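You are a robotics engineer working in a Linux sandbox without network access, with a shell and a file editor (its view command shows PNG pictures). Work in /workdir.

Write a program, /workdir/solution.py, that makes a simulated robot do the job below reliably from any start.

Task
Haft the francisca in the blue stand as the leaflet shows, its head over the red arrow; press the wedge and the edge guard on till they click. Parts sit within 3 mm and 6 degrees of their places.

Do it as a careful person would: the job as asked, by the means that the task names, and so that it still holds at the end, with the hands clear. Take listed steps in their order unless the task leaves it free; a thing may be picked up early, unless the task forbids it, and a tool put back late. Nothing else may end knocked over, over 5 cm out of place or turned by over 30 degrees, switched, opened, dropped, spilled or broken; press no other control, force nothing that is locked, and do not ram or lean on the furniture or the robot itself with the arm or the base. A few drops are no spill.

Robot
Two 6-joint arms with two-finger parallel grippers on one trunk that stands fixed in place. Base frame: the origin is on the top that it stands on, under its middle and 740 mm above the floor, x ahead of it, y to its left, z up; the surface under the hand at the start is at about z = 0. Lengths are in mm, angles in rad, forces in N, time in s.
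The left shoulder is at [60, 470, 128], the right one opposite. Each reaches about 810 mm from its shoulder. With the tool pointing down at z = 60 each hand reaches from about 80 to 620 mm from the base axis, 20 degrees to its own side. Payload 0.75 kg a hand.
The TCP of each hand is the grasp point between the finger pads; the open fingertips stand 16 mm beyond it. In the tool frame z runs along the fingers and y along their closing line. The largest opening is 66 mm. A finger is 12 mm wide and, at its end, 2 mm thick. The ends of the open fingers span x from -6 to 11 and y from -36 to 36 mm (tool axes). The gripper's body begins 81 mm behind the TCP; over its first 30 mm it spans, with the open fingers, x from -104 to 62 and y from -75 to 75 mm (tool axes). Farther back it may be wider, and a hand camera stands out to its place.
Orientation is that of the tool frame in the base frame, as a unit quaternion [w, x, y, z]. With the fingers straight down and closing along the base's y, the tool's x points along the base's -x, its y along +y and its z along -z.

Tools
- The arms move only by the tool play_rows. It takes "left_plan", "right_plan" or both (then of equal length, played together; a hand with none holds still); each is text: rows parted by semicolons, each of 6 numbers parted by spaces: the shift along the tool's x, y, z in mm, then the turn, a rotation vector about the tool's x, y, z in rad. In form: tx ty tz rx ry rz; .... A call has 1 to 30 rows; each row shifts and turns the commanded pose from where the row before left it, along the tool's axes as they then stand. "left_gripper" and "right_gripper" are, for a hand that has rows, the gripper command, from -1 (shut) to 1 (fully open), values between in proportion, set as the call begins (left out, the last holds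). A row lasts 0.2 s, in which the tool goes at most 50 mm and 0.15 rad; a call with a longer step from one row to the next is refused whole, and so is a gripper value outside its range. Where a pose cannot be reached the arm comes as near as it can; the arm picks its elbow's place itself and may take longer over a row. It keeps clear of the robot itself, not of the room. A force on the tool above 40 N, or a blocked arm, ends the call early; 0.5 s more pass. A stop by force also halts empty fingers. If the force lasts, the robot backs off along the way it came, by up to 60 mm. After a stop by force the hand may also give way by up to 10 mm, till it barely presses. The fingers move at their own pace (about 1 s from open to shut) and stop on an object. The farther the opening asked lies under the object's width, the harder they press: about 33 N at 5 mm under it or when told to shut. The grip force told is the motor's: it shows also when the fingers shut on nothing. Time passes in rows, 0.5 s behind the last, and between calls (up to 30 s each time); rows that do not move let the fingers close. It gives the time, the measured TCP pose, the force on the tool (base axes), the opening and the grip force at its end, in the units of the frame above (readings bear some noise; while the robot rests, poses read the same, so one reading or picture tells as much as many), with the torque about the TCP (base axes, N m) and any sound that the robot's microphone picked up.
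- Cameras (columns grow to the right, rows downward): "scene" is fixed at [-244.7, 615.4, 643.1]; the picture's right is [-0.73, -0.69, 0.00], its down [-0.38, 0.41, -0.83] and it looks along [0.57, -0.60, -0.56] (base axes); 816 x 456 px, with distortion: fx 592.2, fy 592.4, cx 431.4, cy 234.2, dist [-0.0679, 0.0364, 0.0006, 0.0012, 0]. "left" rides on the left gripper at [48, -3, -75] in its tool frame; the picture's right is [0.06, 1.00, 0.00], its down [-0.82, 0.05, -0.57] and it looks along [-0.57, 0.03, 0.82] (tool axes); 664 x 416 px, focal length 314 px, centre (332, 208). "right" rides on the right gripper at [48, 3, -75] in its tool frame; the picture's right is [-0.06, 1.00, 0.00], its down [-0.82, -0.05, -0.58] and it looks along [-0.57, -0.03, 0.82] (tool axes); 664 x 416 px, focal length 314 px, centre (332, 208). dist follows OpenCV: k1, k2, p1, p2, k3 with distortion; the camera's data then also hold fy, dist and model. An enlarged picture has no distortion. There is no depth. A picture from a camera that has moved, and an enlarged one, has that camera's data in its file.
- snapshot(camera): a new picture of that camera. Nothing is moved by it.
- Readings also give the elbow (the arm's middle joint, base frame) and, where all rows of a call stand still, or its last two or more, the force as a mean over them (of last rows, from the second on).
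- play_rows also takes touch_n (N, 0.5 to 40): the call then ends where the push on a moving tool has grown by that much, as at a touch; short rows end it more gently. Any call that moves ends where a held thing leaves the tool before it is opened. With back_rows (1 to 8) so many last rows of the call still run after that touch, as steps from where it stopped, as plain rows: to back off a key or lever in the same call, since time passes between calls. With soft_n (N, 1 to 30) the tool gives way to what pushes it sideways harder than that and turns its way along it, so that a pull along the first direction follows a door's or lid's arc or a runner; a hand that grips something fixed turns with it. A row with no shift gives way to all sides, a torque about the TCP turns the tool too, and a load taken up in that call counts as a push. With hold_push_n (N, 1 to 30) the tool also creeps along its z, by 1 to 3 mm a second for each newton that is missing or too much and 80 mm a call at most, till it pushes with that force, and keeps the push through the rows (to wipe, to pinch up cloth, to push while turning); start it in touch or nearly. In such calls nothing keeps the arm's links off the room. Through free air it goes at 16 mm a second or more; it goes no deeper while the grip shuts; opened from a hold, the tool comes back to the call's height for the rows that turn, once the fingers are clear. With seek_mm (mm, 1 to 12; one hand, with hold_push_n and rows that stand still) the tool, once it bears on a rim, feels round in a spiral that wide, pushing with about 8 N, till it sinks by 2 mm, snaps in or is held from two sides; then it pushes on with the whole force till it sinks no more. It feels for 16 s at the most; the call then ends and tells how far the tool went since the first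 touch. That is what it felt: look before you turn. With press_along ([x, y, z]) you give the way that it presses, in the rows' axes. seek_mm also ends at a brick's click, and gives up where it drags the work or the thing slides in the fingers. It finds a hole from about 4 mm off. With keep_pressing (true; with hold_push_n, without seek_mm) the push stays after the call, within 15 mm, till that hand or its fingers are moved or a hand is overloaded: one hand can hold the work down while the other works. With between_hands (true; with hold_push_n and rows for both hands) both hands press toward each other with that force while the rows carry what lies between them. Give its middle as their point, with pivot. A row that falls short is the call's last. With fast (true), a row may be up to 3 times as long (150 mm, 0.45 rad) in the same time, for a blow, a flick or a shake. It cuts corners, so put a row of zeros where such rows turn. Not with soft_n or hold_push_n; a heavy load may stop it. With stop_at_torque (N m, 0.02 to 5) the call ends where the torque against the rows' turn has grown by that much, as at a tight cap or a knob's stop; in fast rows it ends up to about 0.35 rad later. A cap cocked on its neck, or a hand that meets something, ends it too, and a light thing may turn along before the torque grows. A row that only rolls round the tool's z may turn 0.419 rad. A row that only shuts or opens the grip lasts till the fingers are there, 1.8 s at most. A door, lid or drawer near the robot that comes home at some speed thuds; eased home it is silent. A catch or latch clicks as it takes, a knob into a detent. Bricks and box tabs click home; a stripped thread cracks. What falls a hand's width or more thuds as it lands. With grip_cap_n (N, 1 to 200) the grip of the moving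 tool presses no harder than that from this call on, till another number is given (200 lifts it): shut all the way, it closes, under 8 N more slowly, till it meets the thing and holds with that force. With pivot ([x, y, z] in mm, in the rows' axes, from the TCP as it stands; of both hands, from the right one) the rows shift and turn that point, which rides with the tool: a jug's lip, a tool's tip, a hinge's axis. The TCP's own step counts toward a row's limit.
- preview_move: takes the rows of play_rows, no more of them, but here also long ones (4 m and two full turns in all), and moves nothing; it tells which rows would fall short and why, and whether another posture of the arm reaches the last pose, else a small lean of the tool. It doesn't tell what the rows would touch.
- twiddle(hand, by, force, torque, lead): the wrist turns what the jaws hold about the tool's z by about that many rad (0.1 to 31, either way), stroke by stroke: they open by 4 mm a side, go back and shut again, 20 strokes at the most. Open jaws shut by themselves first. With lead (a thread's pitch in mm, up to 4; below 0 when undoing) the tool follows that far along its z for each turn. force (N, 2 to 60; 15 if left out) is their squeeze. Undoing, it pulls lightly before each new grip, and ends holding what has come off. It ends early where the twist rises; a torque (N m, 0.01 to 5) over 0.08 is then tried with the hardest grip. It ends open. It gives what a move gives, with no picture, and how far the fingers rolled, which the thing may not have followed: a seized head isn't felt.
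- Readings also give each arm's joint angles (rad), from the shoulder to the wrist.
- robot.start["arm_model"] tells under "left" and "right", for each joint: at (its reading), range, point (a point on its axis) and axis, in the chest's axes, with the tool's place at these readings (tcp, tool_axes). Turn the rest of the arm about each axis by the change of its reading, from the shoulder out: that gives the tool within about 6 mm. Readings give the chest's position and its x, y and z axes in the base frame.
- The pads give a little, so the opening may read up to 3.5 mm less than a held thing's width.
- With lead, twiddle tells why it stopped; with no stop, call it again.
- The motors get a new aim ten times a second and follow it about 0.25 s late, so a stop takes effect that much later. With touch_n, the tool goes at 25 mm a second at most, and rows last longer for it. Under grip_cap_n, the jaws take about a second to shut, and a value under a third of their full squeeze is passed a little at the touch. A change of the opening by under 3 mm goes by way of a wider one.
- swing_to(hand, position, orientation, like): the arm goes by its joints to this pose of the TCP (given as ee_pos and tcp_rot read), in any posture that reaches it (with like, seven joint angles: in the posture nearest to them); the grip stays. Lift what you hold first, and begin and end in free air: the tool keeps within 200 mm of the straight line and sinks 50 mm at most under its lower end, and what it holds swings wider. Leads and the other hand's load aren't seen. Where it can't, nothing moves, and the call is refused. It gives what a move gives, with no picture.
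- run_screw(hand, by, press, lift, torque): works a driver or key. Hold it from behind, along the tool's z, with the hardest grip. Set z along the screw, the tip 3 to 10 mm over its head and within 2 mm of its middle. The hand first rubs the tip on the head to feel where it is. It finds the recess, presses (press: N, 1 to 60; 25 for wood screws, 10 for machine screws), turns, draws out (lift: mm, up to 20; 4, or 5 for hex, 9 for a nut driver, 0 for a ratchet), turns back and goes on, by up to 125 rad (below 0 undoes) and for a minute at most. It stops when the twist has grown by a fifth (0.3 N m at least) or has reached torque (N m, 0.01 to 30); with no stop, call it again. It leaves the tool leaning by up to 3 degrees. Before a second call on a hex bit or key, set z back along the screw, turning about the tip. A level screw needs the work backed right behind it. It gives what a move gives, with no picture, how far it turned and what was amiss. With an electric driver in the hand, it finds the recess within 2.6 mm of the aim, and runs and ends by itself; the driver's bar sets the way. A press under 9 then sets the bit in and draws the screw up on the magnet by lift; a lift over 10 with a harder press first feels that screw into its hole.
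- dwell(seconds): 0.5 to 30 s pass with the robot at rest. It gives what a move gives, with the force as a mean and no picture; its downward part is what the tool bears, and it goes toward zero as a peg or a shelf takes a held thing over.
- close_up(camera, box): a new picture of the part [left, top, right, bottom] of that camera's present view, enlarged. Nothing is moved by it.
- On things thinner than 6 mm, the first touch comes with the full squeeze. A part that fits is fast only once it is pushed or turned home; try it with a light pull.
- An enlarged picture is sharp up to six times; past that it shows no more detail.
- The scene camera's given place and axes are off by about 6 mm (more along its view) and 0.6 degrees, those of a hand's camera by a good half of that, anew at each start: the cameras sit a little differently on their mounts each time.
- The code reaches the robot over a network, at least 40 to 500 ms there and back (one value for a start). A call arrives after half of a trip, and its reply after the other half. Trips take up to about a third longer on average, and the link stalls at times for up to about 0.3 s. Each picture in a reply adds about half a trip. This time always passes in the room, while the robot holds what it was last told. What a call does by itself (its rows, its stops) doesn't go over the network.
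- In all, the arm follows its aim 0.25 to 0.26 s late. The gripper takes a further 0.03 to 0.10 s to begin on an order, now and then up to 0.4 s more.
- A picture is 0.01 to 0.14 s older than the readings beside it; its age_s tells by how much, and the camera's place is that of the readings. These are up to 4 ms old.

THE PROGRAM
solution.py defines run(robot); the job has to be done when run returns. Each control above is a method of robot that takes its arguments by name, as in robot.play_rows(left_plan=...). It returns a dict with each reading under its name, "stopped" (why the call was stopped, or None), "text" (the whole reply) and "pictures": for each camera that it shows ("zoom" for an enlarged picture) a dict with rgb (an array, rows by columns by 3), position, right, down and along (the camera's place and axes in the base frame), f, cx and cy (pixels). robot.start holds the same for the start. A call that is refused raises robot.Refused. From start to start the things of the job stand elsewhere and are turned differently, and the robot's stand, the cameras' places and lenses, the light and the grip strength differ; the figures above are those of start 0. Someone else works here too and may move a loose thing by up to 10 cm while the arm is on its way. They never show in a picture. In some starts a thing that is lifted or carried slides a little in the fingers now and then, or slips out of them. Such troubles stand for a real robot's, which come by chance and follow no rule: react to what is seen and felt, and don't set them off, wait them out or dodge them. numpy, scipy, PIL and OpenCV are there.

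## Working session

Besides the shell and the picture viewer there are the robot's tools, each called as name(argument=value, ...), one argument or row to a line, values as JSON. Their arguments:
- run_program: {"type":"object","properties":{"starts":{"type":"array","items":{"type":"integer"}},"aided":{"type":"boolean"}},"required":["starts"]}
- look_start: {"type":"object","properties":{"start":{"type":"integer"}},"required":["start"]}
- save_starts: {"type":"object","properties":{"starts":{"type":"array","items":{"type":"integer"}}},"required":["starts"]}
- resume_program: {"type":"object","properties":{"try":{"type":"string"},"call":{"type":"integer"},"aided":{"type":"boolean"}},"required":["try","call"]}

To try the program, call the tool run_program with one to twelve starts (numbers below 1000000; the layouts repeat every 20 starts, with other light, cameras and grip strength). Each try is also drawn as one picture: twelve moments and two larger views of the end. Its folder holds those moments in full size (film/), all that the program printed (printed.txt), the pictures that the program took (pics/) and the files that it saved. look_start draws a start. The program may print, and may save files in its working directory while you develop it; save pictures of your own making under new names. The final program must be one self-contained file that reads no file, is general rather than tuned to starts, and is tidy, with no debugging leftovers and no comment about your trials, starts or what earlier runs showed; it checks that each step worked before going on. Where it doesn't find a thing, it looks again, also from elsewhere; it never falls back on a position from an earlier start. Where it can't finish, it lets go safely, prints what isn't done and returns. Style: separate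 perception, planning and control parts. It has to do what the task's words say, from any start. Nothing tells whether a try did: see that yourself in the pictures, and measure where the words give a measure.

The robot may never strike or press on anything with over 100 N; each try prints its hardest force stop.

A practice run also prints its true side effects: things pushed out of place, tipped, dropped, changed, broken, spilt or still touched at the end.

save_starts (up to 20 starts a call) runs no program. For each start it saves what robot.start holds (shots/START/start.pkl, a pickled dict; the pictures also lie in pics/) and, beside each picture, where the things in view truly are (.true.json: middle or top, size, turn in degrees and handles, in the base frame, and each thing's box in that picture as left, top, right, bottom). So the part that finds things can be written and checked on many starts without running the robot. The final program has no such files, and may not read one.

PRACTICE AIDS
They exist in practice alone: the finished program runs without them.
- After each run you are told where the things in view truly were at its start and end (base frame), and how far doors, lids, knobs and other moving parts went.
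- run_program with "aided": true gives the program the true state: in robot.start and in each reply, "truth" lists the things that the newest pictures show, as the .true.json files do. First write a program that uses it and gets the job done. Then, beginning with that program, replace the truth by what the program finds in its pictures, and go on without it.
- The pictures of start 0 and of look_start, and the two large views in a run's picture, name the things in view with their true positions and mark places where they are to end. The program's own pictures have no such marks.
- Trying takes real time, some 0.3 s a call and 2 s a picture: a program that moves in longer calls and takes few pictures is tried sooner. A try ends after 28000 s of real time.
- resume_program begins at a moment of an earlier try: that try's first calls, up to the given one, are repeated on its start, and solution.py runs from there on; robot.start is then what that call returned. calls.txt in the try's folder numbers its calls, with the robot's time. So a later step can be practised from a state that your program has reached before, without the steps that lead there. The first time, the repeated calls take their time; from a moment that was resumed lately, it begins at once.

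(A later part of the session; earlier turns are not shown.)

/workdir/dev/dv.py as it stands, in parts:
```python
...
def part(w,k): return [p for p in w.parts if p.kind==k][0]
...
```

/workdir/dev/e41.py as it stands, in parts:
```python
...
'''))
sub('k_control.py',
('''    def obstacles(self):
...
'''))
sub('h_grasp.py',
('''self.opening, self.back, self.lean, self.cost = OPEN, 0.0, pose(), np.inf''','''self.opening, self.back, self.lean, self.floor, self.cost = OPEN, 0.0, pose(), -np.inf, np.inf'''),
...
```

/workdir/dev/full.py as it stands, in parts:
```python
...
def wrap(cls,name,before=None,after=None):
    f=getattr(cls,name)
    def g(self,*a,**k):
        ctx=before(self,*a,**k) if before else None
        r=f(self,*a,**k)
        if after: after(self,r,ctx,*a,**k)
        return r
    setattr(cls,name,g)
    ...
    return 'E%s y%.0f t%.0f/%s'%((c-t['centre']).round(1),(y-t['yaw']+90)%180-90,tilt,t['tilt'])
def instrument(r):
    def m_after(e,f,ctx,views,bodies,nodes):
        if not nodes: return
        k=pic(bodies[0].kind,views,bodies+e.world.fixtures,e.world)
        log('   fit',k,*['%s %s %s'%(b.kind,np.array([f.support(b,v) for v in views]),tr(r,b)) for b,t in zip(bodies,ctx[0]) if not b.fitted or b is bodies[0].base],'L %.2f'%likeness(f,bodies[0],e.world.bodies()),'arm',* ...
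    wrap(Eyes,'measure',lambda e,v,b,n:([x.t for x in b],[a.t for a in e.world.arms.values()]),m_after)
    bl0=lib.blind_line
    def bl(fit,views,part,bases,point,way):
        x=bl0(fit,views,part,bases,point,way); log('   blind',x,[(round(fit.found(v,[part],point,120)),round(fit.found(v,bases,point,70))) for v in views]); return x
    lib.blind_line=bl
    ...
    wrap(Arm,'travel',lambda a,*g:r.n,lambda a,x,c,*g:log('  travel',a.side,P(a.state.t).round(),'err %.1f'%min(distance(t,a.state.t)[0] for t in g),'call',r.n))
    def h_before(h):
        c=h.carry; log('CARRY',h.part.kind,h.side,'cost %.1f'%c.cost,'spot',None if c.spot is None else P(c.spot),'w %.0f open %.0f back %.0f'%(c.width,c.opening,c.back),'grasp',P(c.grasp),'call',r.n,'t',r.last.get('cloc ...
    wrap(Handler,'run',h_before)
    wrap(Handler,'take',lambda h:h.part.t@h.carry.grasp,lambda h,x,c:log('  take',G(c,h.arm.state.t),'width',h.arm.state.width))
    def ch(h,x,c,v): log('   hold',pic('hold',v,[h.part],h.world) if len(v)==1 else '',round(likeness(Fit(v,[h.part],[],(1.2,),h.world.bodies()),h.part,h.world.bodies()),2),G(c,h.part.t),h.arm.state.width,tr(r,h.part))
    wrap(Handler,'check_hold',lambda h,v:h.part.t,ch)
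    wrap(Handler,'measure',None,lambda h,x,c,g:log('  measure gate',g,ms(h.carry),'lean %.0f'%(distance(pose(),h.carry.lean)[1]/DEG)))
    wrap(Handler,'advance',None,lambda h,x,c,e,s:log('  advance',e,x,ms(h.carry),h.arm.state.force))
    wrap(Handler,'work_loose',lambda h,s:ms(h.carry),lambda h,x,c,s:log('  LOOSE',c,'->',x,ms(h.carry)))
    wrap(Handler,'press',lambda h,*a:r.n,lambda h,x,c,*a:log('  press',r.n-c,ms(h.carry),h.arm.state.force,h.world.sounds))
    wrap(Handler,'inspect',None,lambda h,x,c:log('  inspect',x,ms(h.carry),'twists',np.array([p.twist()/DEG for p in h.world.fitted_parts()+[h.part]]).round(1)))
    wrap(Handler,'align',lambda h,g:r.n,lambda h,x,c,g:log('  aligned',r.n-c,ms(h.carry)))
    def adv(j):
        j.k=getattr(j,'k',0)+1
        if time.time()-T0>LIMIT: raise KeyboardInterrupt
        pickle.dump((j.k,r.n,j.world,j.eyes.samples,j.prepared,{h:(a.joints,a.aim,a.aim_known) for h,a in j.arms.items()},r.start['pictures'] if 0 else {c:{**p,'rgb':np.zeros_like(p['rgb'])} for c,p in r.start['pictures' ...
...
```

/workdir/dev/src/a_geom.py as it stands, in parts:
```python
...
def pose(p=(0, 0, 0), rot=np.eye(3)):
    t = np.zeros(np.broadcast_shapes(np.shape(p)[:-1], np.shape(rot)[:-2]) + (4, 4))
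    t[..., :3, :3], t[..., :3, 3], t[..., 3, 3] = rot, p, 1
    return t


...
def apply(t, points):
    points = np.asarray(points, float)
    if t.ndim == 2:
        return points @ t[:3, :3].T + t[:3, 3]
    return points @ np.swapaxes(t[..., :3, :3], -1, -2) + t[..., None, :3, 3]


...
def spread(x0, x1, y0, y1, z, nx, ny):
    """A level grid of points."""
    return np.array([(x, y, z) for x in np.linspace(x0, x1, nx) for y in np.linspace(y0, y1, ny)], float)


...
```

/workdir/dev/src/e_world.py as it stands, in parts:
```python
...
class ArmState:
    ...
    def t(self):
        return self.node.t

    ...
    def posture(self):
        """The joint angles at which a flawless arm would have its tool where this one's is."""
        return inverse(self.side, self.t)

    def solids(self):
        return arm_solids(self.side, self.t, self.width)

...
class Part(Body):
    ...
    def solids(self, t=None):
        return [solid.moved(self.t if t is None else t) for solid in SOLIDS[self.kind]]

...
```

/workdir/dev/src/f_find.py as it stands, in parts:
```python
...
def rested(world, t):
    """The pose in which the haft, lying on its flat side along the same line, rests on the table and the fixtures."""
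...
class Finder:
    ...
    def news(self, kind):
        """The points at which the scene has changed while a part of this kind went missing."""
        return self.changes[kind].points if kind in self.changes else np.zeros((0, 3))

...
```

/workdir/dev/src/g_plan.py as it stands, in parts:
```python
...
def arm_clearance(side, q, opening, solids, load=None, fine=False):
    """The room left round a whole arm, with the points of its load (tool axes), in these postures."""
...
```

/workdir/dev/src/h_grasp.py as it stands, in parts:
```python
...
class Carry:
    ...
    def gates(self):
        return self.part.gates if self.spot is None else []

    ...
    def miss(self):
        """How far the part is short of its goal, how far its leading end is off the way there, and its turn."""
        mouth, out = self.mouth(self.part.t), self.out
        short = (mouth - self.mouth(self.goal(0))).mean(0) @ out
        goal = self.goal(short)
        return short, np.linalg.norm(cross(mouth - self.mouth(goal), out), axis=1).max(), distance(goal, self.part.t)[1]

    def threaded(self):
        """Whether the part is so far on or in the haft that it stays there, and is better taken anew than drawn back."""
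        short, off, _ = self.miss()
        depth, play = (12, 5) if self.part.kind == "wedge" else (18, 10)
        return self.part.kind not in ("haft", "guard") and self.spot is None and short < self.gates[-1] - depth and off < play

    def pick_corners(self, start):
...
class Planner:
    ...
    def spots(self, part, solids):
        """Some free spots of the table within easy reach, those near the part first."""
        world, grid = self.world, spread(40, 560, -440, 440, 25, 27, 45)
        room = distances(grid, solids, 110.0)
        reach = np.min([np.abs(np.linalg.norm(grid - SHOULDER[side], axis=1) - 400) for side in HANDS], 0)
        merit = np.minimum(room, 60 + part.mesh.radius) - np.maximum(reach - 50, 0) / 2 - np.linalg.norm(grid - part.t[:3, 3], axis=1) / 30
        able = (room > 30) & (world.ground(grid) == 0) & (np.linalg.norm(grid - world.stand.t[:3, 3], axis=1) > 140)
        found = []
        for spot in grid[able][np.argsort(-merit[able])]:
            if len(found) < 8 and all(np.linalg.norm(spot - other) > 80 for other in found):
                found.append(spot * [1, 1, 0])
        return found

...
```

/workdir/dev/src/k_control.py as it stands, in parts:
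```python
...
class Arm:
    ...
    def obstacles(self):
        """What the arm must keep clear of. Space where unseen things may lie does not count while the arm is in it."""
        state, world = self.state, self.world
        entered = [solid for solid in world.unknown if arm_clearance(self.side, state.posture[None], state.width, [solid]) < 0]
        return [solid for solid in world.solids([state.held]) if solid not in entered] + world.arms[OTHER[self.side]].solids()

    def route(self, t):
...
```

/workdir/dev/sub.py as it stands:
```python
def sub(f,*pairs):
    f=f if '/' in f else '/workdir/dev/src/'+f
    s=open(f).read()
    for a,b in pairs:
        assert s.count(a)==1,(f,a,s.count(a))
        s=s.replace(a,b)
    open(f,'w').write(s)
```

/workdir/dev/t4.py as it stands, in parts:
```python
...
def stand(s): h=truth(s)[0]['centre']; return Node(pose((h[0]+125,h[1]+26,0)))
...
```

```bash
cd /workdir/dev; cat src/f_find.py; sed -n 55,92p src/e_world.py
```

```text
# ======================================================================================
# Perception: finding the things
# ======================================================================================

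def frame(x0, x1, y0, y1, z, nx, ny):
    return np.vstack([spread(x0, x1, y0, y1, z, nx, 2), spread(x0, x1, y0, y1, z, 2, ny)])


STAND_MARKS = [(BLUE, 2, spread(-38, 38, -85, 30, 8, 3, 6)), (RED, 1, spread(0, 0, -88, -52, 8, 1, 4)),
               (WOOD, 1, frame(-62, 62, -127, 72, 0, 4, 6)),
               (WOOD, -1, frame(-60, 70, 150, 330, 10, 4, 5)), (WOOD, 0.5, frame(-84, 94, 126, 354, 0, 4, 5)),
               (WOOD, -1, frame(-80, 70, -395, -225, 10, 4, 5)), (WOOD, 0.5, frame(-104, 94, -419, -201, 0, 4, 5))]
LEAFLET_MARKS = [(PAPER, 1, apply(PANEL, frame(-198, 198, 14, 280, 0, 10, 7)[:, [0, 2, 1]])),
                 (PAPER, -1, apply(PANEL, frame(-226, 226, -16, 309, 0, 10, 7)[:, [0, 2, 1]]))]
HALF_CIRCLE = rot_z(np.linspace(-90, 90, 9) * DEG)[:, :, 0]
FOOT_MARKS = [(WOOD, -1, np.vstack([HALF_CIRCLE[1:-1] * 48 + z * Z for z in (8, 22, 36)])),
              (WOOD, 1, np.vstack([HALF_CIRCLE * 56, spread(0, 0, -56, 56, 25, 1, 2)]))]


def best_place(views, marks, xs, ys, yaws):
    """The place on the table at which marks of given paints agree best with the views, and how well (to 1)."""
    places, layers, found = np.array(list(itertools.product(xs, ys, [0.0]))), [], []
    for view in views:
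        clear = ~covered(view, view.blockers, 6)
        layers += [(view, (np.float32(view.paints[paint]) * 2 - 1) * clear * weight, clear * abs(weight), points)
                   for paint, weight, points in marks]
    for yaw in yaws:
        score = sum(view.sample(layer, places[:, None] + points @ rot_z(yaw).T).mean(1) for view, layer, _, points in layers)
        found.append((score.max(), pose(places[score.argmax()], rot_z(yaw))))
    score, t = max(found, key=first)
    return score / (0.3 + sum(view.sample(clear, apply(t, points)).mean() for view, _, clear, points in layers)), t


def set_on_table(node, t, mm, deg):
    node.t = t
    node.expect(t, [mm, mm, 0.1], [0.02, 0.02, deg])


def without(view, body):
    other = copy.copy(view)
    other.blockers = [blocker for blocker in view.blockers if blocker.mesh is not body.mesh]
    return other


def aim_by_foot(camera, views):
    """Turns the scene camera so that the trunk's foot shows where it stands, going by its colour or by its edges."""
    camera.t, view, found = camera.prior, views[-1], []
    eye = camera.t[:3, 3]
    score, t = best_place(views, FOOT_MARKS, range(-60, 61, 3), range(-60, 61, 3), [np.arctan2(eye[1], eye[0])])
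    shift, _, _ = best_shift(view, [Body(TRUNK_FOOT)], 30, shrink=1.0)
    for ray, favour in ((t[:3, 3] * (score > 0.3) - eye, 0.12), (view.rays(view.project(np.zeros(3))[0] + shift), 0)):
        camera.t = turned(camera.prior, log_rot(turn_onto(ray, -eye)), eye)
        found.append((Fit(views, [Body(TRUNK_FOOT)], [camera], (8, 5, 3)).support() + favour, camera.t))
    camera.t = max(found, key=first)[1]


def find_stand(world, views):
    """Finds the stand with its boards in views of the scene camera."""
    bare, camera = [without(view, world.trunk) for view in views], world.scene
    aim_by_foot(camera, bare)
    score, t = best_place(views, STAND_MARKS, range(120, 560, 9), range(-250, 260, 9), np.arange(-40, 41, 2.5) * DEG)
    set_on_table(world.stand, t, 20, 3)
    Fit(views, world.fixtures, [world.stand], (12, 6))
    fit = Fit(bare, [*world.fixtures, Body(TRUNK_FOOT)], [world.stand, camera], (8, 5, 3))
    return score > 0.3 and fit.support() > 0.35


def find_leaflet(world, views):
    yaws = np.arange(-150, -29, 5) * DEG
    score, t = best_place(views, LEAFLET_MARKS, range(250, 700, 12), range(-500, 510, 12), yaws)
    if score > 0.3:
        world.leaflet = Body(LEAFLET, Node(t))
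        set_on_table(world.leaflet.chain[0], t, 20, 4)
        Fit(views, [world.leaflet], world.leaflet.chain, (20, 10, 5))
    return score > 0.3


UPRIGHT, LYING, ON_END = np.eye(3), rot_x(np.pi / 2), rot_y(np.pi / 2)
RESTS = {"haft": [LYING], "ring": [UPRIGHT, LYING], "grip": [UPRIGHT, LYING], "collar": [UPRIGHT, LYING],
         "head": [LYING, LYING.T, UPRIGHT, LYING @ LYING], "wedge": [LYING, ON_END], "guard": [UPRIGHT, LYING, ON_END]}


def shift_grid(reach, spacing, heights):
    steps = np.arange(-reach, reach + 0.1, spacing)
    return np.array(list(itertools.product(steps, steps, heights)), float)


def lay(mesh, patches, rot, middle, shifts):
    """The best of the shifted places for a mesh that is turned so and rests near the table, with its score."""
    t = pose(middle - rot @ mesh.middle, rot)
    lowest = apply(t, mesh.v)[:, 2].min()
    t[2, 3] += np.clip(lowest, 0, 24) - lowest
    score = sum(patch.sums(patch.evidence, mesh, t, shifts) for patch in patches)
    score -= 1e6 * (np.clip(lowest, 0, 24) + shifts[:, 2] < -2.5)
    return score.max(), shifted(t, shifts[score.argmax()])


def best_lies(kind, patches, point):
    """How well a part's silhouettes fit the patches, at rest or tilted from there, and the poses that come near that."""
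    mesh, near = MESHES[kind], shift_grid(6, 1.5, (-4, -2, 0, 2, 4))
    wide = shift_grid(3 * int(8 + mesh.radius / 15), 3, (0, 4, 9, 15))
    yaws = np.arange(0, 360 if kind in PLACES else 180, 15) * DEG
    found = []
    for rest in RESTS[kind]:
        _, t = max((lay(mesh, patches, rot_z(yaw) @ rest, point * [1, 1, -9], wide) for yaw in yaws), key=first)
        best = lay(mesh, patches, t[:3, :3], apply(t, mesh.middle), near)
        for axes, angles, share in (([Z], (8, 4), 1.0), ([X, Y, Z], (20, 10, 5), 0.95)):
            for angle in angles:
                for _ in range(4):
                    t = best[1]
                    tried = max((lay(mesh, patches, exp_rot(sign * axis * angle * DEG) @ t[:3, :3],
                                     apply(t, mesh.middle), near) for axis in axes for sign in (1, -1)), key=first)
                    if tried[0] <= best[0] + 1:
                        break
                    best = tried
            found.append((best[0] - (1 - share) * abs(best[0]), best[1]))
    found.sort(key=first, reverse=True)
    return found[0][0], [t for score, t in found if found[0][0] - score <= 0.08 * abs(score)]


class Tracer:
    """The edges of a view that the known things do not account for: they show a part that is coloured like its ground."""

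    def __init__(self, view, world):
        maps, triangles = edge_maps(view, 2) - 0.3, view.triangles(world.bodies())
        known = np.zeros(maps.shape, np.uint8)
        for body in filter(view.may_show, world.fixtures):
            points, normals, _, _ = edge_points(view, body, triangles, 2000)
            u, v = (view.pixels(points) // 2).astype(int).T
            known[(direction_bins(normals) + [[-1], [0], [1]]) % 8, v, u] = 1
        free = cv2.resize(np.uint8(~covered(view, world.known_parts() + view.blockers, 2)), maps.shape[:0:-1])
        maps *= [free * (1 - cv2.dilate(layer, np.ones((5, 5)))) for layer in known]
        self.view, self.maps = view, np.pad(maps, ((0, 0), (1, 1), (1, 1)))

    def scores(self, mesh, t, moves):
        """How well these edges bear out a mesh at a pose after each of some small moves."""
        view, last = self.view, np.array(self.maps.shape[:0:-1]) - 1
        points, normals, _, _ = edge_points(view, Body(mesh, Node(t)), np.zeros((0, 3, 3)), 50)
        pixels = view.pixels(apply(inv(view.t) @ moves @ view.t, points))
        u, v = np.moveaxis(np.clip(pixels / 2 + 1.25, 0, last).astype(int), -1, 0)
        return self.maps[direction_bins(normals), v, u].sum(1) / 50

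    def proposals(self, kind, tiles, reach):
        """The few unlike poses, round some points of the ground, in which a lying part would show most of these edges."""
        mesh, (pixels, depths), found, kept = MESHES[kind], self.view.project(tiles), [], []
        grid = np.array(list(itertools.product(*(np.arange(-reach, reach + 1, d) for d in (3, max(3, mesh.radius / 8))), [0])))
        for turn, rest in itertools.product(rot_z(np.arange(0, np.pi, min(8 / mesh.radius, 0.2))), RESTS[kind]):
            moves = pose(grid @ turn.T)
            for tile in tiles[self.view.inside(pixels, -20) & (depths > 100) & (depths < 700)]:
                t = pose(tile + 1.2 * abs(rest[2] @ mesh.high) * Z, turn @ rest) @ pose(-mesh.middle)
                scores = self.scores(mesh, t, moves)
                found.append((scores.max(), moves[scores.argmax()] @ t))
        for _, t in sorted(found, key=first, reverse=True):
            steps = [inv(other) @ t for other in kept]
            if len(kept) < 5 and all(np.hypot(*apply(d, mesh.middle)[:2]) > 12 or abs(d[2, 2]) < 0.98 for d in steps):
                kept.append(t)
        return kept


def place_in_depth(tracers, mesh, t):
    """The pose that shows much like t in the first tracer's view and suits all of them best."""
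    random, radius, ends = np.random.default_rng(0), mesh.radius, np.outer([0, mesh.high[2]], Z)
    for count, far, aside in ((4000, 1, 0.5), (1500, 0.5, 1), (800, 0.2, 0.7), (500, 0.08, 0.4)):
        middle = apply(t, mesh.middle)
        sight = unit(middle - tracers[0].view.t[:3, 3])
        side = unit(cross(sight, t[:3, 2]))
        d = np.vstack([np.zeros(5), random.uniform(-1, 1, (count, 5))])
        shifts = d[:, :3] @ [far * radius * 0.2 * sight, far * radius * 0.6 * t[:3, 2], aside * 4 * side]
        turns = Rotation.from_rotvec(d[:, 3:] @ [far * 0.2 * side, aside * 5 / radius * sight])
        moves = pose(middle + shifts, turns.as_matrix()) @ pose(-middle)
        sunk = apply(moves @ t, ends)[..., 2].min(1) < mesh.high[1] / 3
        t = moves[(sum(tracer.scores(mesh, t, moves) for tracer in tracers) - 9 * sunk).argmax()] @ t
    return t


def rested(world, t):
    """The pose in which the haft, lying on its flat side along the same line, rests on the table and the fixtures."""
    along, balance = unit(t[:3, 2] * [1, 1, 0]), apply(t, HAFT_BALANCE * Z) * [1, 1, 0]
    flat = pose(balance - HAFT_BALANCE * along, np.c_[cross(Z, along), Z, along])
    points, slopes = apply(flat, PART_POINTS["haft"] * [0.6, 1, 1]), np.linspace(-0.45, 0.45, 181)
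    heights = (world.ground(points) - points[:, 2] - np.outer(slopes, (points - balance) @ along)).max(1)
    return shifted(turned(flat, cross(along, Z) * slopes[heights.argmin()], balance), heights.min() * Z)


def rest_haft(world, haft, views, score):
    """A lying haft's height shows poorly: takes it to be at rest, unless it shows much better higher up."""
    free, guesses = haft.t, [rested(world, rested(world, haft.t) @ pose((x, 0, z))) for x in (0, 7, -7) for z in (0, 12, -12)]
    haft.put(guesses[0], mm=[3, 3, 1.2], deg=[0.5, 0.5, 4])
    if best_guess(views, haft, guesses, world.bodies()) < score - 0.12 and apply(free - haft.t, HAFT_BALANCE * Z)[2] > 0:
        haft.put(free, mm=2.5, deg=2)


def end_for_end(mesh, t):
    return [t @ pose(mesh.middle) @ turn @ pose(-mesh.middle) for turn in HALF_TURNS[::3]]


class Change:
    """What is new in the scene camera's view since an earlier one that had a part in its own place."""

    def __init__(self, world, part, view, earlier):
        ratios = np.log((view.smooth + 12) / (earlier.smooth + 12))
        size = np.abs(ratios - np.median(ratios, (0, 1))).max(2)
        before = Body(part.mesh, Node(world.stand.t @ PLACES[part.kind]))
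        clear = ~covered(view, [before, *view.blockers, *earlier.blockers], 12)
        self.world, self.view, self.layer = world, view, np.where(size > 0.06, 1, -1) * clear
        _, _, stats, pixels = cv2.connectedComponentsWithStats(np.uint8((size > 0.1) & clear))
        points = view.on_level(pixels, world.ground(view.on_level(pixels, 10)) + 5)
        areas = stats[:, 4] * (view.project(points)[1] / view.f) ** 2
        able = (areas > 4 * part.mesh.radius) & (areas < 200 * part.mesh.radius) & on_table(points)
        self.points = points[able][np.argsort(-areas[able])[:3]]

    def agreement(self, mesh, t):
        """From -1 where nothing is new at a mesh's pose to 1 where all is; 0 where that cannot be seen."""
        points = apply(t, mesh.specks)
        return (self.view.sample(self.layer, points) * self.view.shows(points + 3 * Z, self.world.bodies())).mean()


def on_table(points):
    return (points[..., 0] > -110) & (points[..., 0] < 680) & (np.abs(points[..., 1]) < 600)


class Finder:
    """Gathers views of the table and finds the missing parts in them by colour, outline, edges and change."""

    def __init__(self, world, scene, earlier):
        """Begins with a view of the scene camera, and has its earlier ones for some kinds of parts."""
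        self.world, self.wide, self.close, self.tried = world, [scene], [], []
        self.changes = {part.kind: Change(world, part, scene, earlier[part.kind])
                        for part in self.missing() if part.kind in earlier}
        self.loose, self.blobs = functools.cache(self.unexplained), functools.cache(self.find_blobs)
        self.tracer, self.traces = functools.cache(lambda view: Tracer(view, world)), functools.cache(self.find_traces)

    def missing(self):
        return [part for part in self.world.parts if not part.known]

    def unexplained(self, view, paint):
        """Where a view shows a paint that no known part accounts for."""
        return (view.paints[paint] > 0.5) & ~covered(view, self.world.explained(view, paint), 3.5)

    def find_blobs(self, view):
        """Paint and place (at the height of a low part) of the unexplained blots, the largest first."""
        free, found = ~covered(view, [self.world.leaflet] if self.world.leaflet else [], 4), []
        for paint in sorted({part.paint for part in self.missing()} - {WOOD}):
            mask = np.uint8(self.loose(view, paint) & free)
            count, labels = cv2.connectedComponents(cv2.morphologyEx(mask, cv2.MORPH_CLOSE, np.ones((4, 4))))
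            areas, us, vs = (np.bincount(labels[rows, columns], weights, count) for weights in (None, columns, rows))
            for k in np.nonzero(areas > 12)[0]:
                point = view.on_level(np.array([us[k], vs[k]]) / areas[k], 18)
                area = areas[k] * (view.project(point)[1] / view.f) ** 2
                if (900 if paint == STEEL else 70) < area < 12000 and on_table(point):
                    found.append((area, paint, point))
        return [(paint, point) for _, paint, point in sorted(found, key=first, reverse=True)]

    def votes(self, paint, points):
        """For each wide view and point: how much of the paint lies round it, or -1 where it is out of sight."""
        found = []
        for view in self.wide:
            table = cv2.integral(np.uint8(self.loose(view, paint)))
            pixels, depth = view.project(points)
            half = 20 * view.f / np.maximum(depth, 50)[:, None]
            (u0, v0), (u1, v1) = (np.clip(pixels + s * half, 0, view.size).astype(int).T for s in (-1, 1))
            share = (table[v1, u1] + table[v0, u0] - table[v0, u1] - table[v1, u0]) / (4 * half[:, 0] ** 2)
            found.append(np.where(view.shows(points, self.world.known_parts()) & (depth < 1200), share, -1))
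        return np.array(found)

    def sightings(self):
        """The blots that the views agree on: paint, point, and the views that show it."""
        found = []
        for view in self.wide[::-1]:
            for paint, point in self.blobs(view):
                if any(paint == other and np.linalg.norm(point - at) < 20 for other, at, _ in found):
                    continue
                points = view.on_level(view.project(point)[0], np.arange(6.0, 62, 5))
                votes = self.votes(paint, points)
                k = np.where(votes < 0, 0, np.sqrt(np.abs(votes)) - 0.2).sum(0).argmax()
                views = [other for other, vote in zip(self.wide, votes[:, k]) if vote > 0.05]
                if len(views) > 0.55 * (votes[:, k] >= 0).sum():
                    found.append((paint, points[k], views))
        return found

    def sharpest(self, point, views):
        """Up to four views of a point, from unlike sides and enlarged where there are such."""
        def room(view):
            pixel, depth = view.project(point)
            return view.f / depth * view.inside(pixel, 22 * view.f / depth) + 0.01
        rest = [max([view] + [near for near in self.close if near.chain == view.chain], key=room) for view in views]
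        chosen = []
        while rest and len(chosen) < 4:
            view = max(rest, key=lambda v: np.sqrt(room(v)) * min([1.0] + [parting(point, v, c) for c in chosen]))
            rest.remove(view)
            chosen.append(view)
        return chosen

    def identify(self, paint, point, views):
        """Tries the missing parts of a paint at a point, and notes the one that fits."""
        world, parts = self.world, {part.kind: part for part in self.missing() if part.paint == paint}
        kinds = [kind for kind, mesh in MESHES.items() if mesh.paint[0] == paint and (kind in parts or kind not in PLACES)]
        radius = max(MESHES[kind].radius for kind in kinds) * 1.2 + 45
        patches = [Patch(view, point, radius, paint, world.explained(view, paint), world.known_parts()) for view in views]
        _, lies, kind = max(((*best_lies(kind, patches, point), kind) for kind in kinds), key=first)
        fill, seen = np.array([patch.agreement(MESHES[kind], lies[0]) for patch in patches]).T
        if kind not in parts or np.sort(seen)[-2] < 0.5 or fill @ seen < (0.1 if kind == "head" else 0.5) * seen.sum():
            return False
        return self.note(parts[kind], lies, views)

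    def note(self, part, guesses, views):
        """Takes a part to be near one of some poses. Where its colour is no sure sign, its edges must bear that out."""
        part.put(guesses[0], mm=2.5, deg=7)
        cameras = list(dict.fromkeys(view.chain[0] for view in views))
        score = best_guess(views, part, guesses, self.world.bodies(), cameras)
        if part.kind == "haft" and abs(part.t[2, 2]) < 0.5:
            rest_haft(self.world, part, views, score)
        part.known = part.kind not in PLACES or score > LEAST_LIKENESS[part.kind]
        turn_spine(part, views)
        for memory in (self.loose, self.blobs, self.tracer):
            memory.cache_clear()
        return part.known

    def news(self, kind):
        """The points at which the scene has changed while a part of this kind went missing."""
        return self.changes[kind].points if kind in self.changes else np.zeros((0, 3))

    def wishes(self, view):
        """What a view should enlarge, as points with a border: its blots, and where the wedge may be if that is missing."""
        found = [(point, 60) for _, point, views in self.sightings() if view in views][:6]
        if any(part.kind == "wedge" for part in self.missing()):
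            found += [(point, 60) for point in self.news("wedge")] + [(apply(self.world.stand.t, [-5, -310, 10]), 95)]
        return found

    def find_traces(self, view, kind):
        """Poses that a view's edges suggest for the haft anywhere, or for the wedge at a change or on its board."""
        propose = functools.partial(self.tracer(view).proposals, kind)
        if kind == "wedge":
            board = apply(self.world.stand.t, spread(-45, 35, -355, -265, 10, 2, 2))
            return propose(self.news(kind) - 5 * Z, 18) + propose(board, 60)
        return propose(self.news(kind) - 5 * Z, 90) + propose(spread(0, 600, -500, 500, 0, 7, 11), 60) if kind == "haft" else []

    def witnesses(self, mesh, t):
        """The views that show most of a mesh at a pose."""
        return [view for view in self.wide if view.shows(apply(t, mesh.specks[:40]), self.world.known_parts()).mean() > 0.55]

    def guesses(self, part):
        """The poses to try by edges: where a part was last, in or above its own place, and what the newest views suggest."""
        place = self.world.stand.t @ PLACES[part.kind]
        yield from [part.t, place, shifted(place, 10 * Z), shifted(place, 20 * Z)]
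        for view in self.wide[1:][-3:]:
            for t in self.traces(view, part.kind):
                tracers = [self.tracer(other) for other in dict.fromkeys([view, *self.witnesses(part.mesh, t)[:4]])]
                for way in end_for_end(part.mesh, t) if len(tracers) > 1 else ():
                    yield place_in_depth(tracers, part.mesh, way)

    def judge(self, part, t):
        """How well a part near a pose is borne out (less where few views show it large), the fitted pose, the views."""
        middle, trial = apply(t, part.mesh.middle), Part(part.kind, part.base, part.home, part.gates)
        views = self.sharpest(middle, self.witnesses(part.mesh, t))
        large = sum(view.f * part.mesh.radius > 36 * view.project(middle)[1] for view in views)
        trial.put(t, mm=4, deg=4)
        score = best_guess(views, trial, [t], self.world.bodies()) - 0.1 * max(3 - large, 0)
        if part.kind in self.changes:
            score += 0.2 * self.changes[part.kind].agreement(part.mesh, trial.t)
        return score, trial.t, views

    def trace(self, part):
        """Notes a part where it is borne out well. Else returns the sightings of it that are worth a look."""
        mesh, judge = part.mesh, functools.partial(self.judge, part)
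        _, t, _ = max(map(judge, self.guesses(part)), key=first)
        slides = [way @ pose(k * mesh.radius / 10 * Z) for way in end_for_end(mesh, t) for k in range(-5, 6)]
        score, t, views = max(map(judge, slides if part.kind == "haft" else end_for_end(mesh, t)), key=first)
        need = LEAST_LIKENESS["head"] if part.kind == "head" else np.interp(len(self.wide), (4, 10), (0.8, 0.68))
        if score > need and self.note(part, [t], views):
            return []
        return ([(part.paint, point, self.wide[-1:]) for point in self.news(part.kind)]
                + [(part.paint, apply(t, mesh.middle), views)] * bool(score > 0.4))

    def solve(self):
        """Places all missing parts that the views tell enough about. Returns the sightings that are left."""
        while self.missing():
            left = self.sightings()
            for paint, point, views in left:
                tried = any(count == len(views) and np.linalg.norm(point - at) < 15 for at, count in self.tried)
                if not tried and max(parting(point, a, b) for a in views for b in views) > 18 * DEG:
                    if self.identify(paint, point, self.sharpest(point, views)):
                        break
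                    self.tried.append((point, len(views)))
            else:
                return left + [sighting for part in self.missing() if part.kind in PLACES for sighting in self.trace(part)]
        return []


def parting(point, a, b):
    """The angle between two views of a point."""
    return angle_between(a.t[:3, 3] - point, b.t[:3, 3] - point)


RIVETS = np.array([[(x + dx, 7.5, 7 + dz) for dx in range(-3, 4) for dz in range(-2, 3)] for x in (-36, 0, 36)])


def spine_evidence(guard, views):
    """Above 0 where the yellow rivets show on the side that is taken for the guard's spine."""
    evidence = 0.5 * guard.t[2, 2]
    for view in views:
        eye = unit(apply(inv(guard.t), view.t[:3, 3]))
        yellow = np.clip(view.table[1] - colours(view.smooth)[..., 1] - 0.1, 0, 0.4)
        for sign in (1, -1):
            rivets = view.sample(yellow, apply(guard.t, RIVETS * [1, np.sign(eye[1]), sign]))
            evidence += sign * rivets.max(1).sum() * min(2 * abs(eye[1]), 1)
    return evidence


def turn_spine(guard, views):
    """Turns the guard's model over where the views tell so: its outline is the same both ways up."""
    if guard.kind == "guard" and spine_evidence(guard, views) < 0:
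        guard.put(guard.t @ HALF_TURNS[2], mm=2, deg=5)


def lookalikes(part):
    """The poses that look much like a part's own from above: a tube's when rolled, the wedge's end for end."""
    if part.kind == "wedge":
        return end_for_end(part.mesh, part.t)
    return [part.t @ pose(rot=rot_z(a * DEG)) for a in (0, 45, 90, 135)]


def nudges(part):
    """The poses that a part may have if it lies a little off on the table."""
    middle = apply(part.t, part.mesh.middle)
    return [shifted(turned(part.t, turn / part.mesh.radius * Z, middle), [x, y, 0])
            for turn in (0, 5, -5) for x in (0, 5, -5) for y in (0, 5, -5)]


def slips(part, tool):
    """The poses into which a part may have slid or turned between the pads."""
    pad, gripped = apply(tool, PAD), tool @ part.node.prior
    lengthwise = (18, -18, 28, -28) if part.kind == "haft" and part.failed_picks else ()
    return ([shifted(turned(gripped, tool[:3, 1] * angle * DEG, pad), tool[:3, :3] @ [x, 0, z])
             for angle in (0, 12, -12, 25, -25, 40, -40) for x in (0, 8, -8) for z in (0, 8, -8)]
            + [gripped @ pose(slide * Z) for slide in lengthwise])


def misfits(part):
    """The poses that a part may have on its base: caught on the way in, or the guard swung with the head."""
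    if part.kind == "guard":
        return [part.base.t @ pose(rot=rot_z(a * DEG)) @ part.home for a in (0, 2, -2, 4, -4, 6, -6, 9, -9)]
    return [part.seat(short) for short in np.arange(0, part.gates[0] + 1, 8)]


def best_guess(views, part, guesses, others, cameras=(), favour=0.03):
    """Fits a part from each guess and leaves it at the fit that the views bear out best, favouring the first.

    A guess gains nothing by lying outside a view that shows the first one.
    """
    found, starts, node, count = [], [camera.t for camera in cameras], part.node, 0
    for k, t in enumerate(guesses):
        node.t = node.prior = inv(chain_pose(part.chain[:-1])) @ t
        scores = likenesses(Fit(views, [part], [node, *cameras], (7, 4, 2, 1.2), others, 160), part, others)
        count = count if k else len(scores)
        score = float(np.mean(scores + [0.4] * (count - len(scores)) or [0.0]))
        found.append((score + favour * (k == 0), score, node.t, node.t if k else node.prior))
        for camera, start in zip(cameras, starts):
            camera.t = start
    _, score, node.t, node.prior = max(found, key=first)
    return score


def grounded(t, mesh):
    """A mesh's pose t, lowered onto the table."""
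    return shifted(t, -apply(t, mesh.v)[:, 2].min() * Z)


def lay_flat(world, part):
    """Sets a part down flat where it is nearly so, has even ground and leans on no other part."""
    t, mesh = part.t, part.mesh
    ups = [t[:3, 2], unit(Z - t[2, 2] * t[:3, 2])] if part.kind in TUBES else t[:3, :3].T
    up = max((axis * np.sign(axis[2]) for axis in ups), key=lambda axis: axis[2])
    flat = turned(t, log_rot(turn_onto(up, Z)), apply(t, mesh.middle))
    points = apply(flat, mesh.v)
    ground = world.ground(points)
    rise = ground.max() - points[:, 2].min()
    others = [solid for other in world.known_parts([part]) for solid in other.solids()]
    if (angle_between(up, Z) * mesh.radius < 5.5 and np.ptp(ground) < 1 and abs(rise) < 7
            and clearance(apply(t, PART_POINTS[part.kind]), others) > 3):
        part.put(shifted(flat, rise * Z), mm=[3, 3, 0.3], deg=[0.5, 0.5, 8])
        self.mean = self.mean * keep
        self.cov = self.cov * np.outer(keep, keep) + np.diag((1 - keep ** 2) * (spread * self.SPREAD) ** 2)


class ArmState:
    """An arm as it stands now: joint readings, true tool pose, opening, and what it holds."""

    def __init__(self, side, reading, picture):
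        self.side, self.calibration, self.held, self.q = side, Calibration(side), None, None
        self.node, self.fingers = Node(pose()), [Node(pose()), Node(pose())]
        self.links = [Node(pose()), Node(pose()), self.node]
        self.tips = [Body(mesh, self.node, finger) for mesh, finger in zip(FINGER_TIPS, self.fingers)]
        self.roots = [Body(mesh, self.node, finger) for mesh, finger in zip(FINGER_ROOTS, self.fingers)]
        self.bodies = [Body(mesh, link) for mesh, link in zip(LINK_MESHES, self.links)]
        self.update(reading)
        self.told_mount = inv(forward(side, self.q)) @ camera_pose(picture)
        self.mount = Node(self.told_mount, 3, 0.3)

    def update(self, reading):
        w, x, y, z = reading[self.side + "_tcp_rot"]
        self.width = float(reading[self.side + "_gripper_width"])
        self.force = np.array(reading[self.side + "_force"], float)
        self.move(pose(reading[self.side + "_ee_pos"], Rotation.from_quat([x, y, z, w]).as_matrix()))

    def move(self, told):
        q = inverse(self.side, told)
        if self.q is not None:
            self.calibration.travel(np.abs(q - self.q).max(), 2.5 if self.held and self.held.kind == "head" else 1.0)
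        self.q = q
        self.calibration.node(self.node, q)
        self.links[0].t, self.links[1].t, _ = arm_frames(self.side, self.posture)
        for finger, sign in zip(self.fingers, (1, -1)):
            finger.t = pose((0, sign * self.width / 2, 0))

    @property
    def t(self):
        return self.node.t
```

```bash
cd /workdir/dev; python - <<'E'
from sub import sub
sub('e_world.py',('''        self.force = np.array(reading[self.side + "_force"], float)\n''',''))
sub('f_find.py',
('''        grid = np.array(list(itertools.product(*(np.arange(-reach, reach + 1, d) for d in (3, max(3, mesh.radius / 8))), [0])))
''','''        across, along = (np.arange(-reach, reach + 1, spacing) for spacing in (3, max(3, mesh.radius / 8)))
        grid = np.array(list(itertools.product(across, along, [0])))
'''),
('''    free, guesses = haft.t, [rested(world, rested(world, haft.t) @ pose((x, 0, z))) for x in (0, 7, -7) for z in (0, 12, -12)]
''','''    free = haft.t
    guesses = [rested(world, rested(world, free) @ pose((x, 0, z))) for x in (0, 7, -7) for z in (0, 12, -12)]
'''),
('''        if kind == "wedge":
            board = apply(self.world.stand.t, spread(-45, 35, -355, -265, 10, 2, 2))
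            return propose(self.news(kind) - 5 * Z, 18) + propose(board, 60)
        return propose(self.news(kind) - 5 * Z, 90) + propose(spread(0, 600, -500, 500, 0, 7, 11), 60) if kind == "haft" else []
''','''        if kind == "wedge":
            board = apply(self.world.stand.t, spread(-45, 35, -355, -265, 10, 2, 2))
            return propose(self.news(kind) - 5 * Z, 18) + propose(board, 60)
        if kind == "haft":
            return propose(self.news(kind) - 5 * Z, 90) + propose(spread(0, 600, -500, 500, 0, 7, 11), 60)
        return []
'''))
sub('h_grasp.py',
('''        merit = np.minimum(room, 60 + part.mesh.radius) - np.maximum(reach - 50, 0) / 2 - np.linalg.norm(grid - part.t[:3, 3], axis=1) / 30
''','''        way = np.linalg.norm(grid - part.t[:3, 3], axis=1)
        merit = np.minimum(room, 60 + part.mesh.radius) - np.maximum(reach - 50, 0) / 2 - way / 30
'''),
('''        short, off, _ = self.miss()
        depth, play = (12, 5) if self.part.kind == "wedge" else (18, 10)
        return self.part.kind not in ("haft", "guard") and self.spot is None and short < self.gates[-1] - depth and off < play
''','''        kind, (short, off, _) = self.part.kind, self.miss()
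        depth, play = (12, 5) if kind == "wedge" else (18, 10)
        return kind not in ("haft", "guard") and self.spot is None and short < self.gates[-1] - depth and off < play
'''))
sub('k_control.py',
('''        state, world = self.state, self.world
        entered = [solid for solid in world.unknown if arm_clearance(self.side, state.posture[None], state.width, [solid]) < 0]
        return [solid for solid in world.solids([state.held]) if solid not in entered] + world.arms[OTHER[self.side]].solids()
''','''        side, state, world = self.side, self.state, self.world
        entered = [solid for solid in world.unknown if arm_clearance(side, state.posture[None], state.width, [solid]) < 0]
        return [solid for solid in world.solids([state.held]) if solid not in entered] + world.arms[OTHER[side]].solids()
'''))
s=open('full.py').read().replace("h.arm.state.force","FORCE.get(h.side)")
s=s.replace("def instrument(r):\n","FORCE={}\ndef instrument(r):\n    wrap(ArmState,'update',lambda a,d:FORCE.__setitem__(a.side,np.array(d[a.side+'_force'])))\n")
open('full.py','w').write(s)
E
./build.sh; python lint.py; cp ../solution.py cand_060.py
```

```text
ok 3058
125
```

run_program(
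  starts=[300,301,302,303,305,306,308,309],
  aided=false,
)

```text
start 300: the program ran to its end; ended at 694 s after 406 calls; force stops 0; side effects: none; picture: runs/060_start300/film.png
truly, at the start (base frame, mm): short hickory haft middle [195.0, -46.0, 25.0], turned 0.0 degrees; brass grip ring middle [507.0, -17.0, 7.0], turned -117.0 degrees; leather grip middle [171.0, 244.0, 18.0], turned 95.0 degrees; brass grip ring middle [422.0, 296.0, 7.0], turned 140.0 degrees; copper collar middle [270.0, -18.0, 22.0], turned 14.0 degrees; blunt francisca head middle [350.0, -324.0, 73.0], turned 91.0 degrees; walnut wedge middle [264.0, -275.0, 32.0], turned -90.0 degrees; red leather edge guard middle [249.0, -484.0, 14.0], turned -28.0 degrees; leaflet middle [564.0, 240.0, 133.0], turned -90.0 degrees
truly, at the end (base frame, mm): short hickory haft middle [315.0, -22.0, 112.0], turned 89.0 degrees; brass grip ring middle [315.0, -21.0, 31.0], turned -89.0 degrees; leather grip middle [315.0, -22.0, 83.0], turned -91.0 degrees; brass grip ring middle [316.0, -23.0, 135.0], turned 89.0 degrees; copper collar middle [315.0, -23.0, 205.0], turned -91.0 degrees; blunt francisca head middle [316.0, -74.0, 257.0], turned 99.0 degrees; walnut wedge middle [315.0, -25.0, 265.0], turned -92.0 degrees; red leather edge guard middle [316.0, -141.0, 254.0], turned -89.0 degrees; leaflet middle [564.0, 240.0, 133.0], turned -90.0 degrees
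The francisca is hafted.

start 301: the program ran to its end; ended at 854 s after 498 calls; force stops 0; side effects: none; picture: runs/060_start301/film.png
truly, at the start (base frame, mm): short hickory haft middle [245.0, 4.0, 25.0], turned 0.0 degrees; brass grip ring middle [486.0, 27.0, 7.0], turned 13.0 degrees; leather grip middle [311.0, 241.0, 55.0], turned -40.0 degrees; brass grip ring middle [473.0, 345.0, 7.0], turned 144.0 degrees; copper collar middle [417.0, 129.0, 14.0], turned 43.0 degrees; blunt francisca head middle [400.0, -274.0, 73.0], turned 91.0 degrees; walnut wedge middle [315.0, -225.0, 32.0], turned -90.0 degrees; red leather edge guard middle [442.0, -46.0, 19.0], turned -24.0 degrees; leaflet middle [614.0, 290.0, 133.0], turned -90.0 degrees
truly, at the end (base frame, mm): short hickory haft middle [365.0, 28.0, 112.0], turned 90.0 degrees; brass grip ring middle [365.0, 29.0, 31.0], turned -87.0 degrees; leather grip middle [365.0, 28.0, 83.0], turned -91.0 degrees; brass grip ring middle [365.0, 27.0, 135.0], turned 89.0 degrees; copper collar middle [365.0, 26.0, 205.0], turned 91.0 degrees; blunt francisca head middle [364.0, -24.0, 257.0], turned 84.0 degrees; walnut wedge middle [365.0, 25.0, 265.0], turned -91.0 degrees; red leather edge guard middle [364.0, -91.0, 254.0], turned -100.0 degrees; leaflet middle [614.0, 290.0, 133.0], turned -90.0 degrees
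Trouble: the left arm was stopped: stopped in row 14 (left hand): the held thing left the tool; the commanded pose is now the measured one
Trouble: the right arm was stopped: stopped in row 19 (right hand): the held thing left the tool; the commanded pose is now the measured one
Trouble: the right arm was stopped: stopped in row 15 (right hand): the held thing left the tool; the commanded pose is now the measured one
The francisca is hafted.

start 302: the program ran to its end; ended at 684 s after 378 calls; force stops 0; side effects: none; picture: runs/060_start302/film.png
truly, at the start (base frame, mm): short hickory haft middle [195.0, 54.0, 25.0], turned 0.0 degrees; brass grip ring middle [213.0, 253.0, 7.0], turned 121.0 degrees; leather grip middle [319.0, 168.0, 19.0], turned -33.0 degrees; brass grip ring middle [254.0, 89.0, 12.0], turned -11.0 degrees; copper collar middle [267.0, 36.0, 22.0], turned 34.0 degrees; blunt francisca head middle [350.0, -224.0, 73.0], turned 91.0 degrees; walnut wedge middle [265.0, -175.0, 32.0], turned -90.0 degrees; red leather edge guard middle [147.0, -265.0, 14.0], turned 86.0 degrees; leaflet middle [517.0, 294.0, 133.0], turned -93.0 degrees
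truly, at the end (base frame, mm): short hickory haft middle [315.0, 78.0, 112.0], turned 90.0 degrees; brass grip ring middle [315.0, 79.0, 31.0], turned 92.0 degrees; leather grip middle [315.0, 78.0, 83.0], turned -88.0 degrees; brass grip ring middle [315.0, 77.0, 135.0], turned 91.0 degrees; copper collar middle [315.0, 76.0, 205.0], turned -90.0 degrees; blunt francisca head middle [315.0, 26.0, 257.0], turned 90.0 degrees; walnut wedge middle [315.0, 75.0, 265.0], turned -89.0 degrees; red leather edge guard middle [315.0, -41.0, 254.0], turned -87.0 degrees; leaflet middle [517.0, 294.0, 133.0], turned -93.0 degrees
Trouble: the grip is not where it was thought to be
The francisca is hafted.

start 303: the program ran to its end; ended at 675 s after 388 calls; force stops 0; side effects: none; picture: runs/060_start303/film.png
truly, at the start (base frame, mm): short hickory haft middle [145.0, -46.0, 25.0], turned 0.0 degrees; brass grip ring middle [404.0, -132.0, 7.0], turned -31.0 degrees; leather grip middle [355.0, -48.0, 45.0], turned 3.0 degrees; brass grip ring middle [123.0, 197.0, 7.0], turned 158.0 degrees; copper collar middle [58.0, 182.0, 14.0], turned 43.0 degrees; blunt francisca head middle [300.0, -324.0, 73.0], turned 91.0 degrees; walnut wedge middle [214.0, -275.0, 32.0], turned -90.0 degrees; red leather edge guard middle [97.0, -302.0, 14.0], turned -6.0 degrees; leaflet middle [469.0, 259.0, 133.0], turned -87.0 degrees
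truly, at the end (base frame, mm): short hickory haft middle [265.0, -22.0, 112.0], turned 90.0 degrees; brass grip ring middle [265.0, -21.0, 31.0], turned -92.0 degrees; leather grip middle [265.0, -22.0, 83.0], turned -90.0 degrees; brass grip ring middle [265.0, -23.0, 135.0], turned 90.0 degrees; copper collar middle [265.0, -24.0, 205.0], turned 88.0 degrees; blunt francisca head middle [265.0, -74.0, 257.0], turned 90.0 degrees; walnut wedge middle [265.0, -25.0, 265.0], turned -91.0 degrees; red leather edge guard middle [265.0, -141.0, 254.0], turned 89.0 degrees; leaflet middle [469.0, 259.0, 133.0], turned -87.0 degrees
Trouble: the ring is not where it was thought to be
The francisca is hafted.

start 305: the program ran to its end; ended at 1016 s after 457 calls; force stops 0; side effects: none; picture: runs/060_start305/film.png
truly, at the start (base frame, mm): short hickory haft middle [245.0, 4.0, 25.0], turned 0.0 degrees; brass grip ring middle [220.0, 201.0, 7.0], turned 168.0 degrees; leather grip middle [518.0, 18.0, 45.0], turned -123.0 degrees; brass grip ring middle [462.0, 155.0, 7.0], turned -82.0 degrees; copper collar middle [366.0, 436.0, 14.0], turned 147.0 degrees; blunt francisca head middle [400.0, -274.0, 73.0], turned 91.0 degrees; walnut wedge middle [314.0, -225.0, 32.0], turned -90.0 degrees; red leather edge guard middle [233.0, -374.0, 14.0], turned 90.0 degrees; leaflet middle [595.0, 277.0, 133.0], turned -90.0 degrees
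truly, at the end (base frame, mm): short hickory haft middle [365.0, 28.0, 112.0], turned 90.0 degrees; brass grip ring middle [365.0, 29.0, 31.0], turned -89.0 degrees; leather grip middle [365.0, 28.0, 83.0], turned -87.0 degrees; brass grip ring middle [366.0, 27.0, 135.0], turned -90.0 degrees; copper collar middle [366.0, 26.0, 205.0], turned 91.0 degrees; blunt francisca head middle [367.0, -24.0, 257.0], turned 106.0 degrees; walnut wedge middle [365.0, 25.0, 265.0], turned -90.0 degrees; red leather edge guard middle [370.0, -91.0, 254.0], turned -74.0 degrees; leaflet middle [595.0, 277.0, 133.0], turned -90.0 degrees
Trouble: the collar is not where it was thought to be
Trouble: the right arm was stopped: stopped in row 14 (right hand): the held thing left the tool; the commanded pose is now the measured one
Trouble: the right arm was stopped: stopped in row 16 (right hand): the held thing left the tool; the commanded pose is now the measured one
The francisca is hafted.

start 306: the program ran to its end; ended at 756 s after 399 calls; force stops 0; side effects: none; picture: runs/060_start306/film.png
truly, at the start (base frame, mm): short hickory haft middle [195.0, -46.0, 25.0], turned 0.0 degrees; brass grip ring middle [322.0, -76.0, 15.0], turned 121.0 degrees; leather grip middle [428.0, 16.0, 15.0], turned 99.0 degrees; brass grip ring middle [268.0, 78.0, 7.0], turned 1.0 degrees; copper collar middle [63.0, 89.0, 14.0], turned 4.0 degrees; blunt francisca head middle [350.0, -324.0, 73.0], turned 91.0 degrees; walnut wedge middle [264.0, -275.0, 32.0], turned -90.0 degrees; red leather edge guard middle [483.0, -117.0, 14.0], turned -74.0 degrees; leaflet middle [545.0, 307.0, 133.0], turned -95.0 degrees
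truly, at the end (base frame, mm): short hickory haft middle [315.0, -22.0, 112.0], turned 90.0 degrees; brass grip ring middle [315.0, -20.0, 31.0], turned 90.0 degrees; leather grip middle [315.0, -22.0, 83.0], turned -90.0 degrees; brass grip ring middle [315.0, -23.0, 135.0], turned -92.0 degrees; copper collar middle [315.0, -25.0, 205.0], turned 90.0 degrees; blunt francisca head middle [315.0, -74.0, 257.0], turned 95.0 degrees; walnut wedge middle [315.0, -25.0, 265.0], turned -90.0 degrees; red leather edge guard middle [315.0, -141.0, 254.0], turned -78.0 degrees; leaflet middle [545.0, 307.0, 133.0], turned -95.0 degrees
The francisca is hafted.

start 308: the program ran to its end; ended at 826 s after 411 calls; force stops 0; side effects: none; picture: runs/060_start308/film.png
truly, at the start (base frame, mm): short hickory haft middle [95.0, -46.0, 25.0], turned 0.0 degrees; brass grip ring middle [323.0, 224.0, 7.0], turned 153.0 degrees; leather grip middle [318.0, 12.0, 45.0], turned -129.0 degrees; brass grip ring middle [87.0, 236.0, 7.0], turned -142.0 degrees; copper collar middle [155.0, 358.0, 14.0], turned -13.0 degrees; blunt francisca head middle [250.0, -324.0, 73.0], turned 91.0 degrees; walnut wedge middle [164.0, -275.0, 32.0], turned -90.0 degrees; red leather edge guard middle [338.0, -93.0, 14.0], turned 105.0 degrees; leaflet middle [464.0, 240.0, 133.0], turned -90.0 degrees
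truly, at the end (base frame, mm): short hickory haft middle [215.0, -22.0, 112.0], turned -90.0 degrees; brass grip ring middle [215.0, -23.0, 135.0], turned 91.0 degrees; leather grip middle [215.0, -22.0, 83.0], turned -89.0 degrees; brass grip ring middle [215.0, -21.0, 31.0], turned 90.0 degrees; copper collar middle [215.0, -25.0, 205.0], turned 89.0 degrees; blunt francisca head middle [215.0, -74.0, 257.0], turned 90.0 degrees; walnut wedge middle [215.0, -25.0, 265.0], turned 90.0 degrees; red leather edge guard middle [215.0, -141.0, 254.0], turned 90.0 degrees; leaflet middle [464.0, 240.0, 133.0], turned -90.0 degrees
Trouble: the left arm was stopped: stopped in row 10 (left hand): the held thing left the tool; the commanded pose is now the measured one
The francisca is hafted.

start 309: the program ran to its end; ended at 732 s after 412 calls; force stops 0; side effects: none; picture: runs/060_start309/film.png
truly, at the start (base frame, mm): short hickory haft middle [145.0, 4.0, 25.0], turned 0.0 degrees; brass grip ring middle [368.0, 162.0, 7.0], turned 30.0 degrees; leather grip middle [37.0, 220.0, 45.0], turned -42.0 degrees; brass grip ring middle [263.0, -36.0, 15.0], turned 12.0 degrees; copper collar middle [205.0, 140.0, 14.0], turned 179.0 degrees; blunt francisca head middle [300.0, -274.0, 73.0], turned 91.0 degrees; walnut wedge middle [215.0, -225.0, 32.0], turned -90.0 degrees; red leather edge guard middle [156.0, -341.0, 21.0], turned -127.0 degrees; leaflet middle [514.0, 290.0, 133.0], turned -90.0 degrees
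truly, at the end (base frame, mm): short hickory haft middle [265.0, 28.0, 112.0], turned 90.0 degrees; brass grip ring middle [265.0, 28.0, 135.0], turned -91.0 degrees; leather grip middle [265.0, 29.0, 83.0], turned -91.0 degrees; brass grip ring middle [265.0, 29.0, 31.0], turned 94.0 degrees; copper collar middle [265.0, 26.0, 205.0], turned 89.0 degrees; blunt francisca head middle [265.0, -24.0, 257.0], turned 87.0 degrees; walnut wedge middle [265.0, 25.0, 265.0], turned -91.0 degrees; red leather edge guard middle [265.0, -91.0, 254.0], turned 78.0 degrees; leaflet middle [514.0, 290.0, 133.0], turned -90.0 degrees
The francisca is hafted.
```

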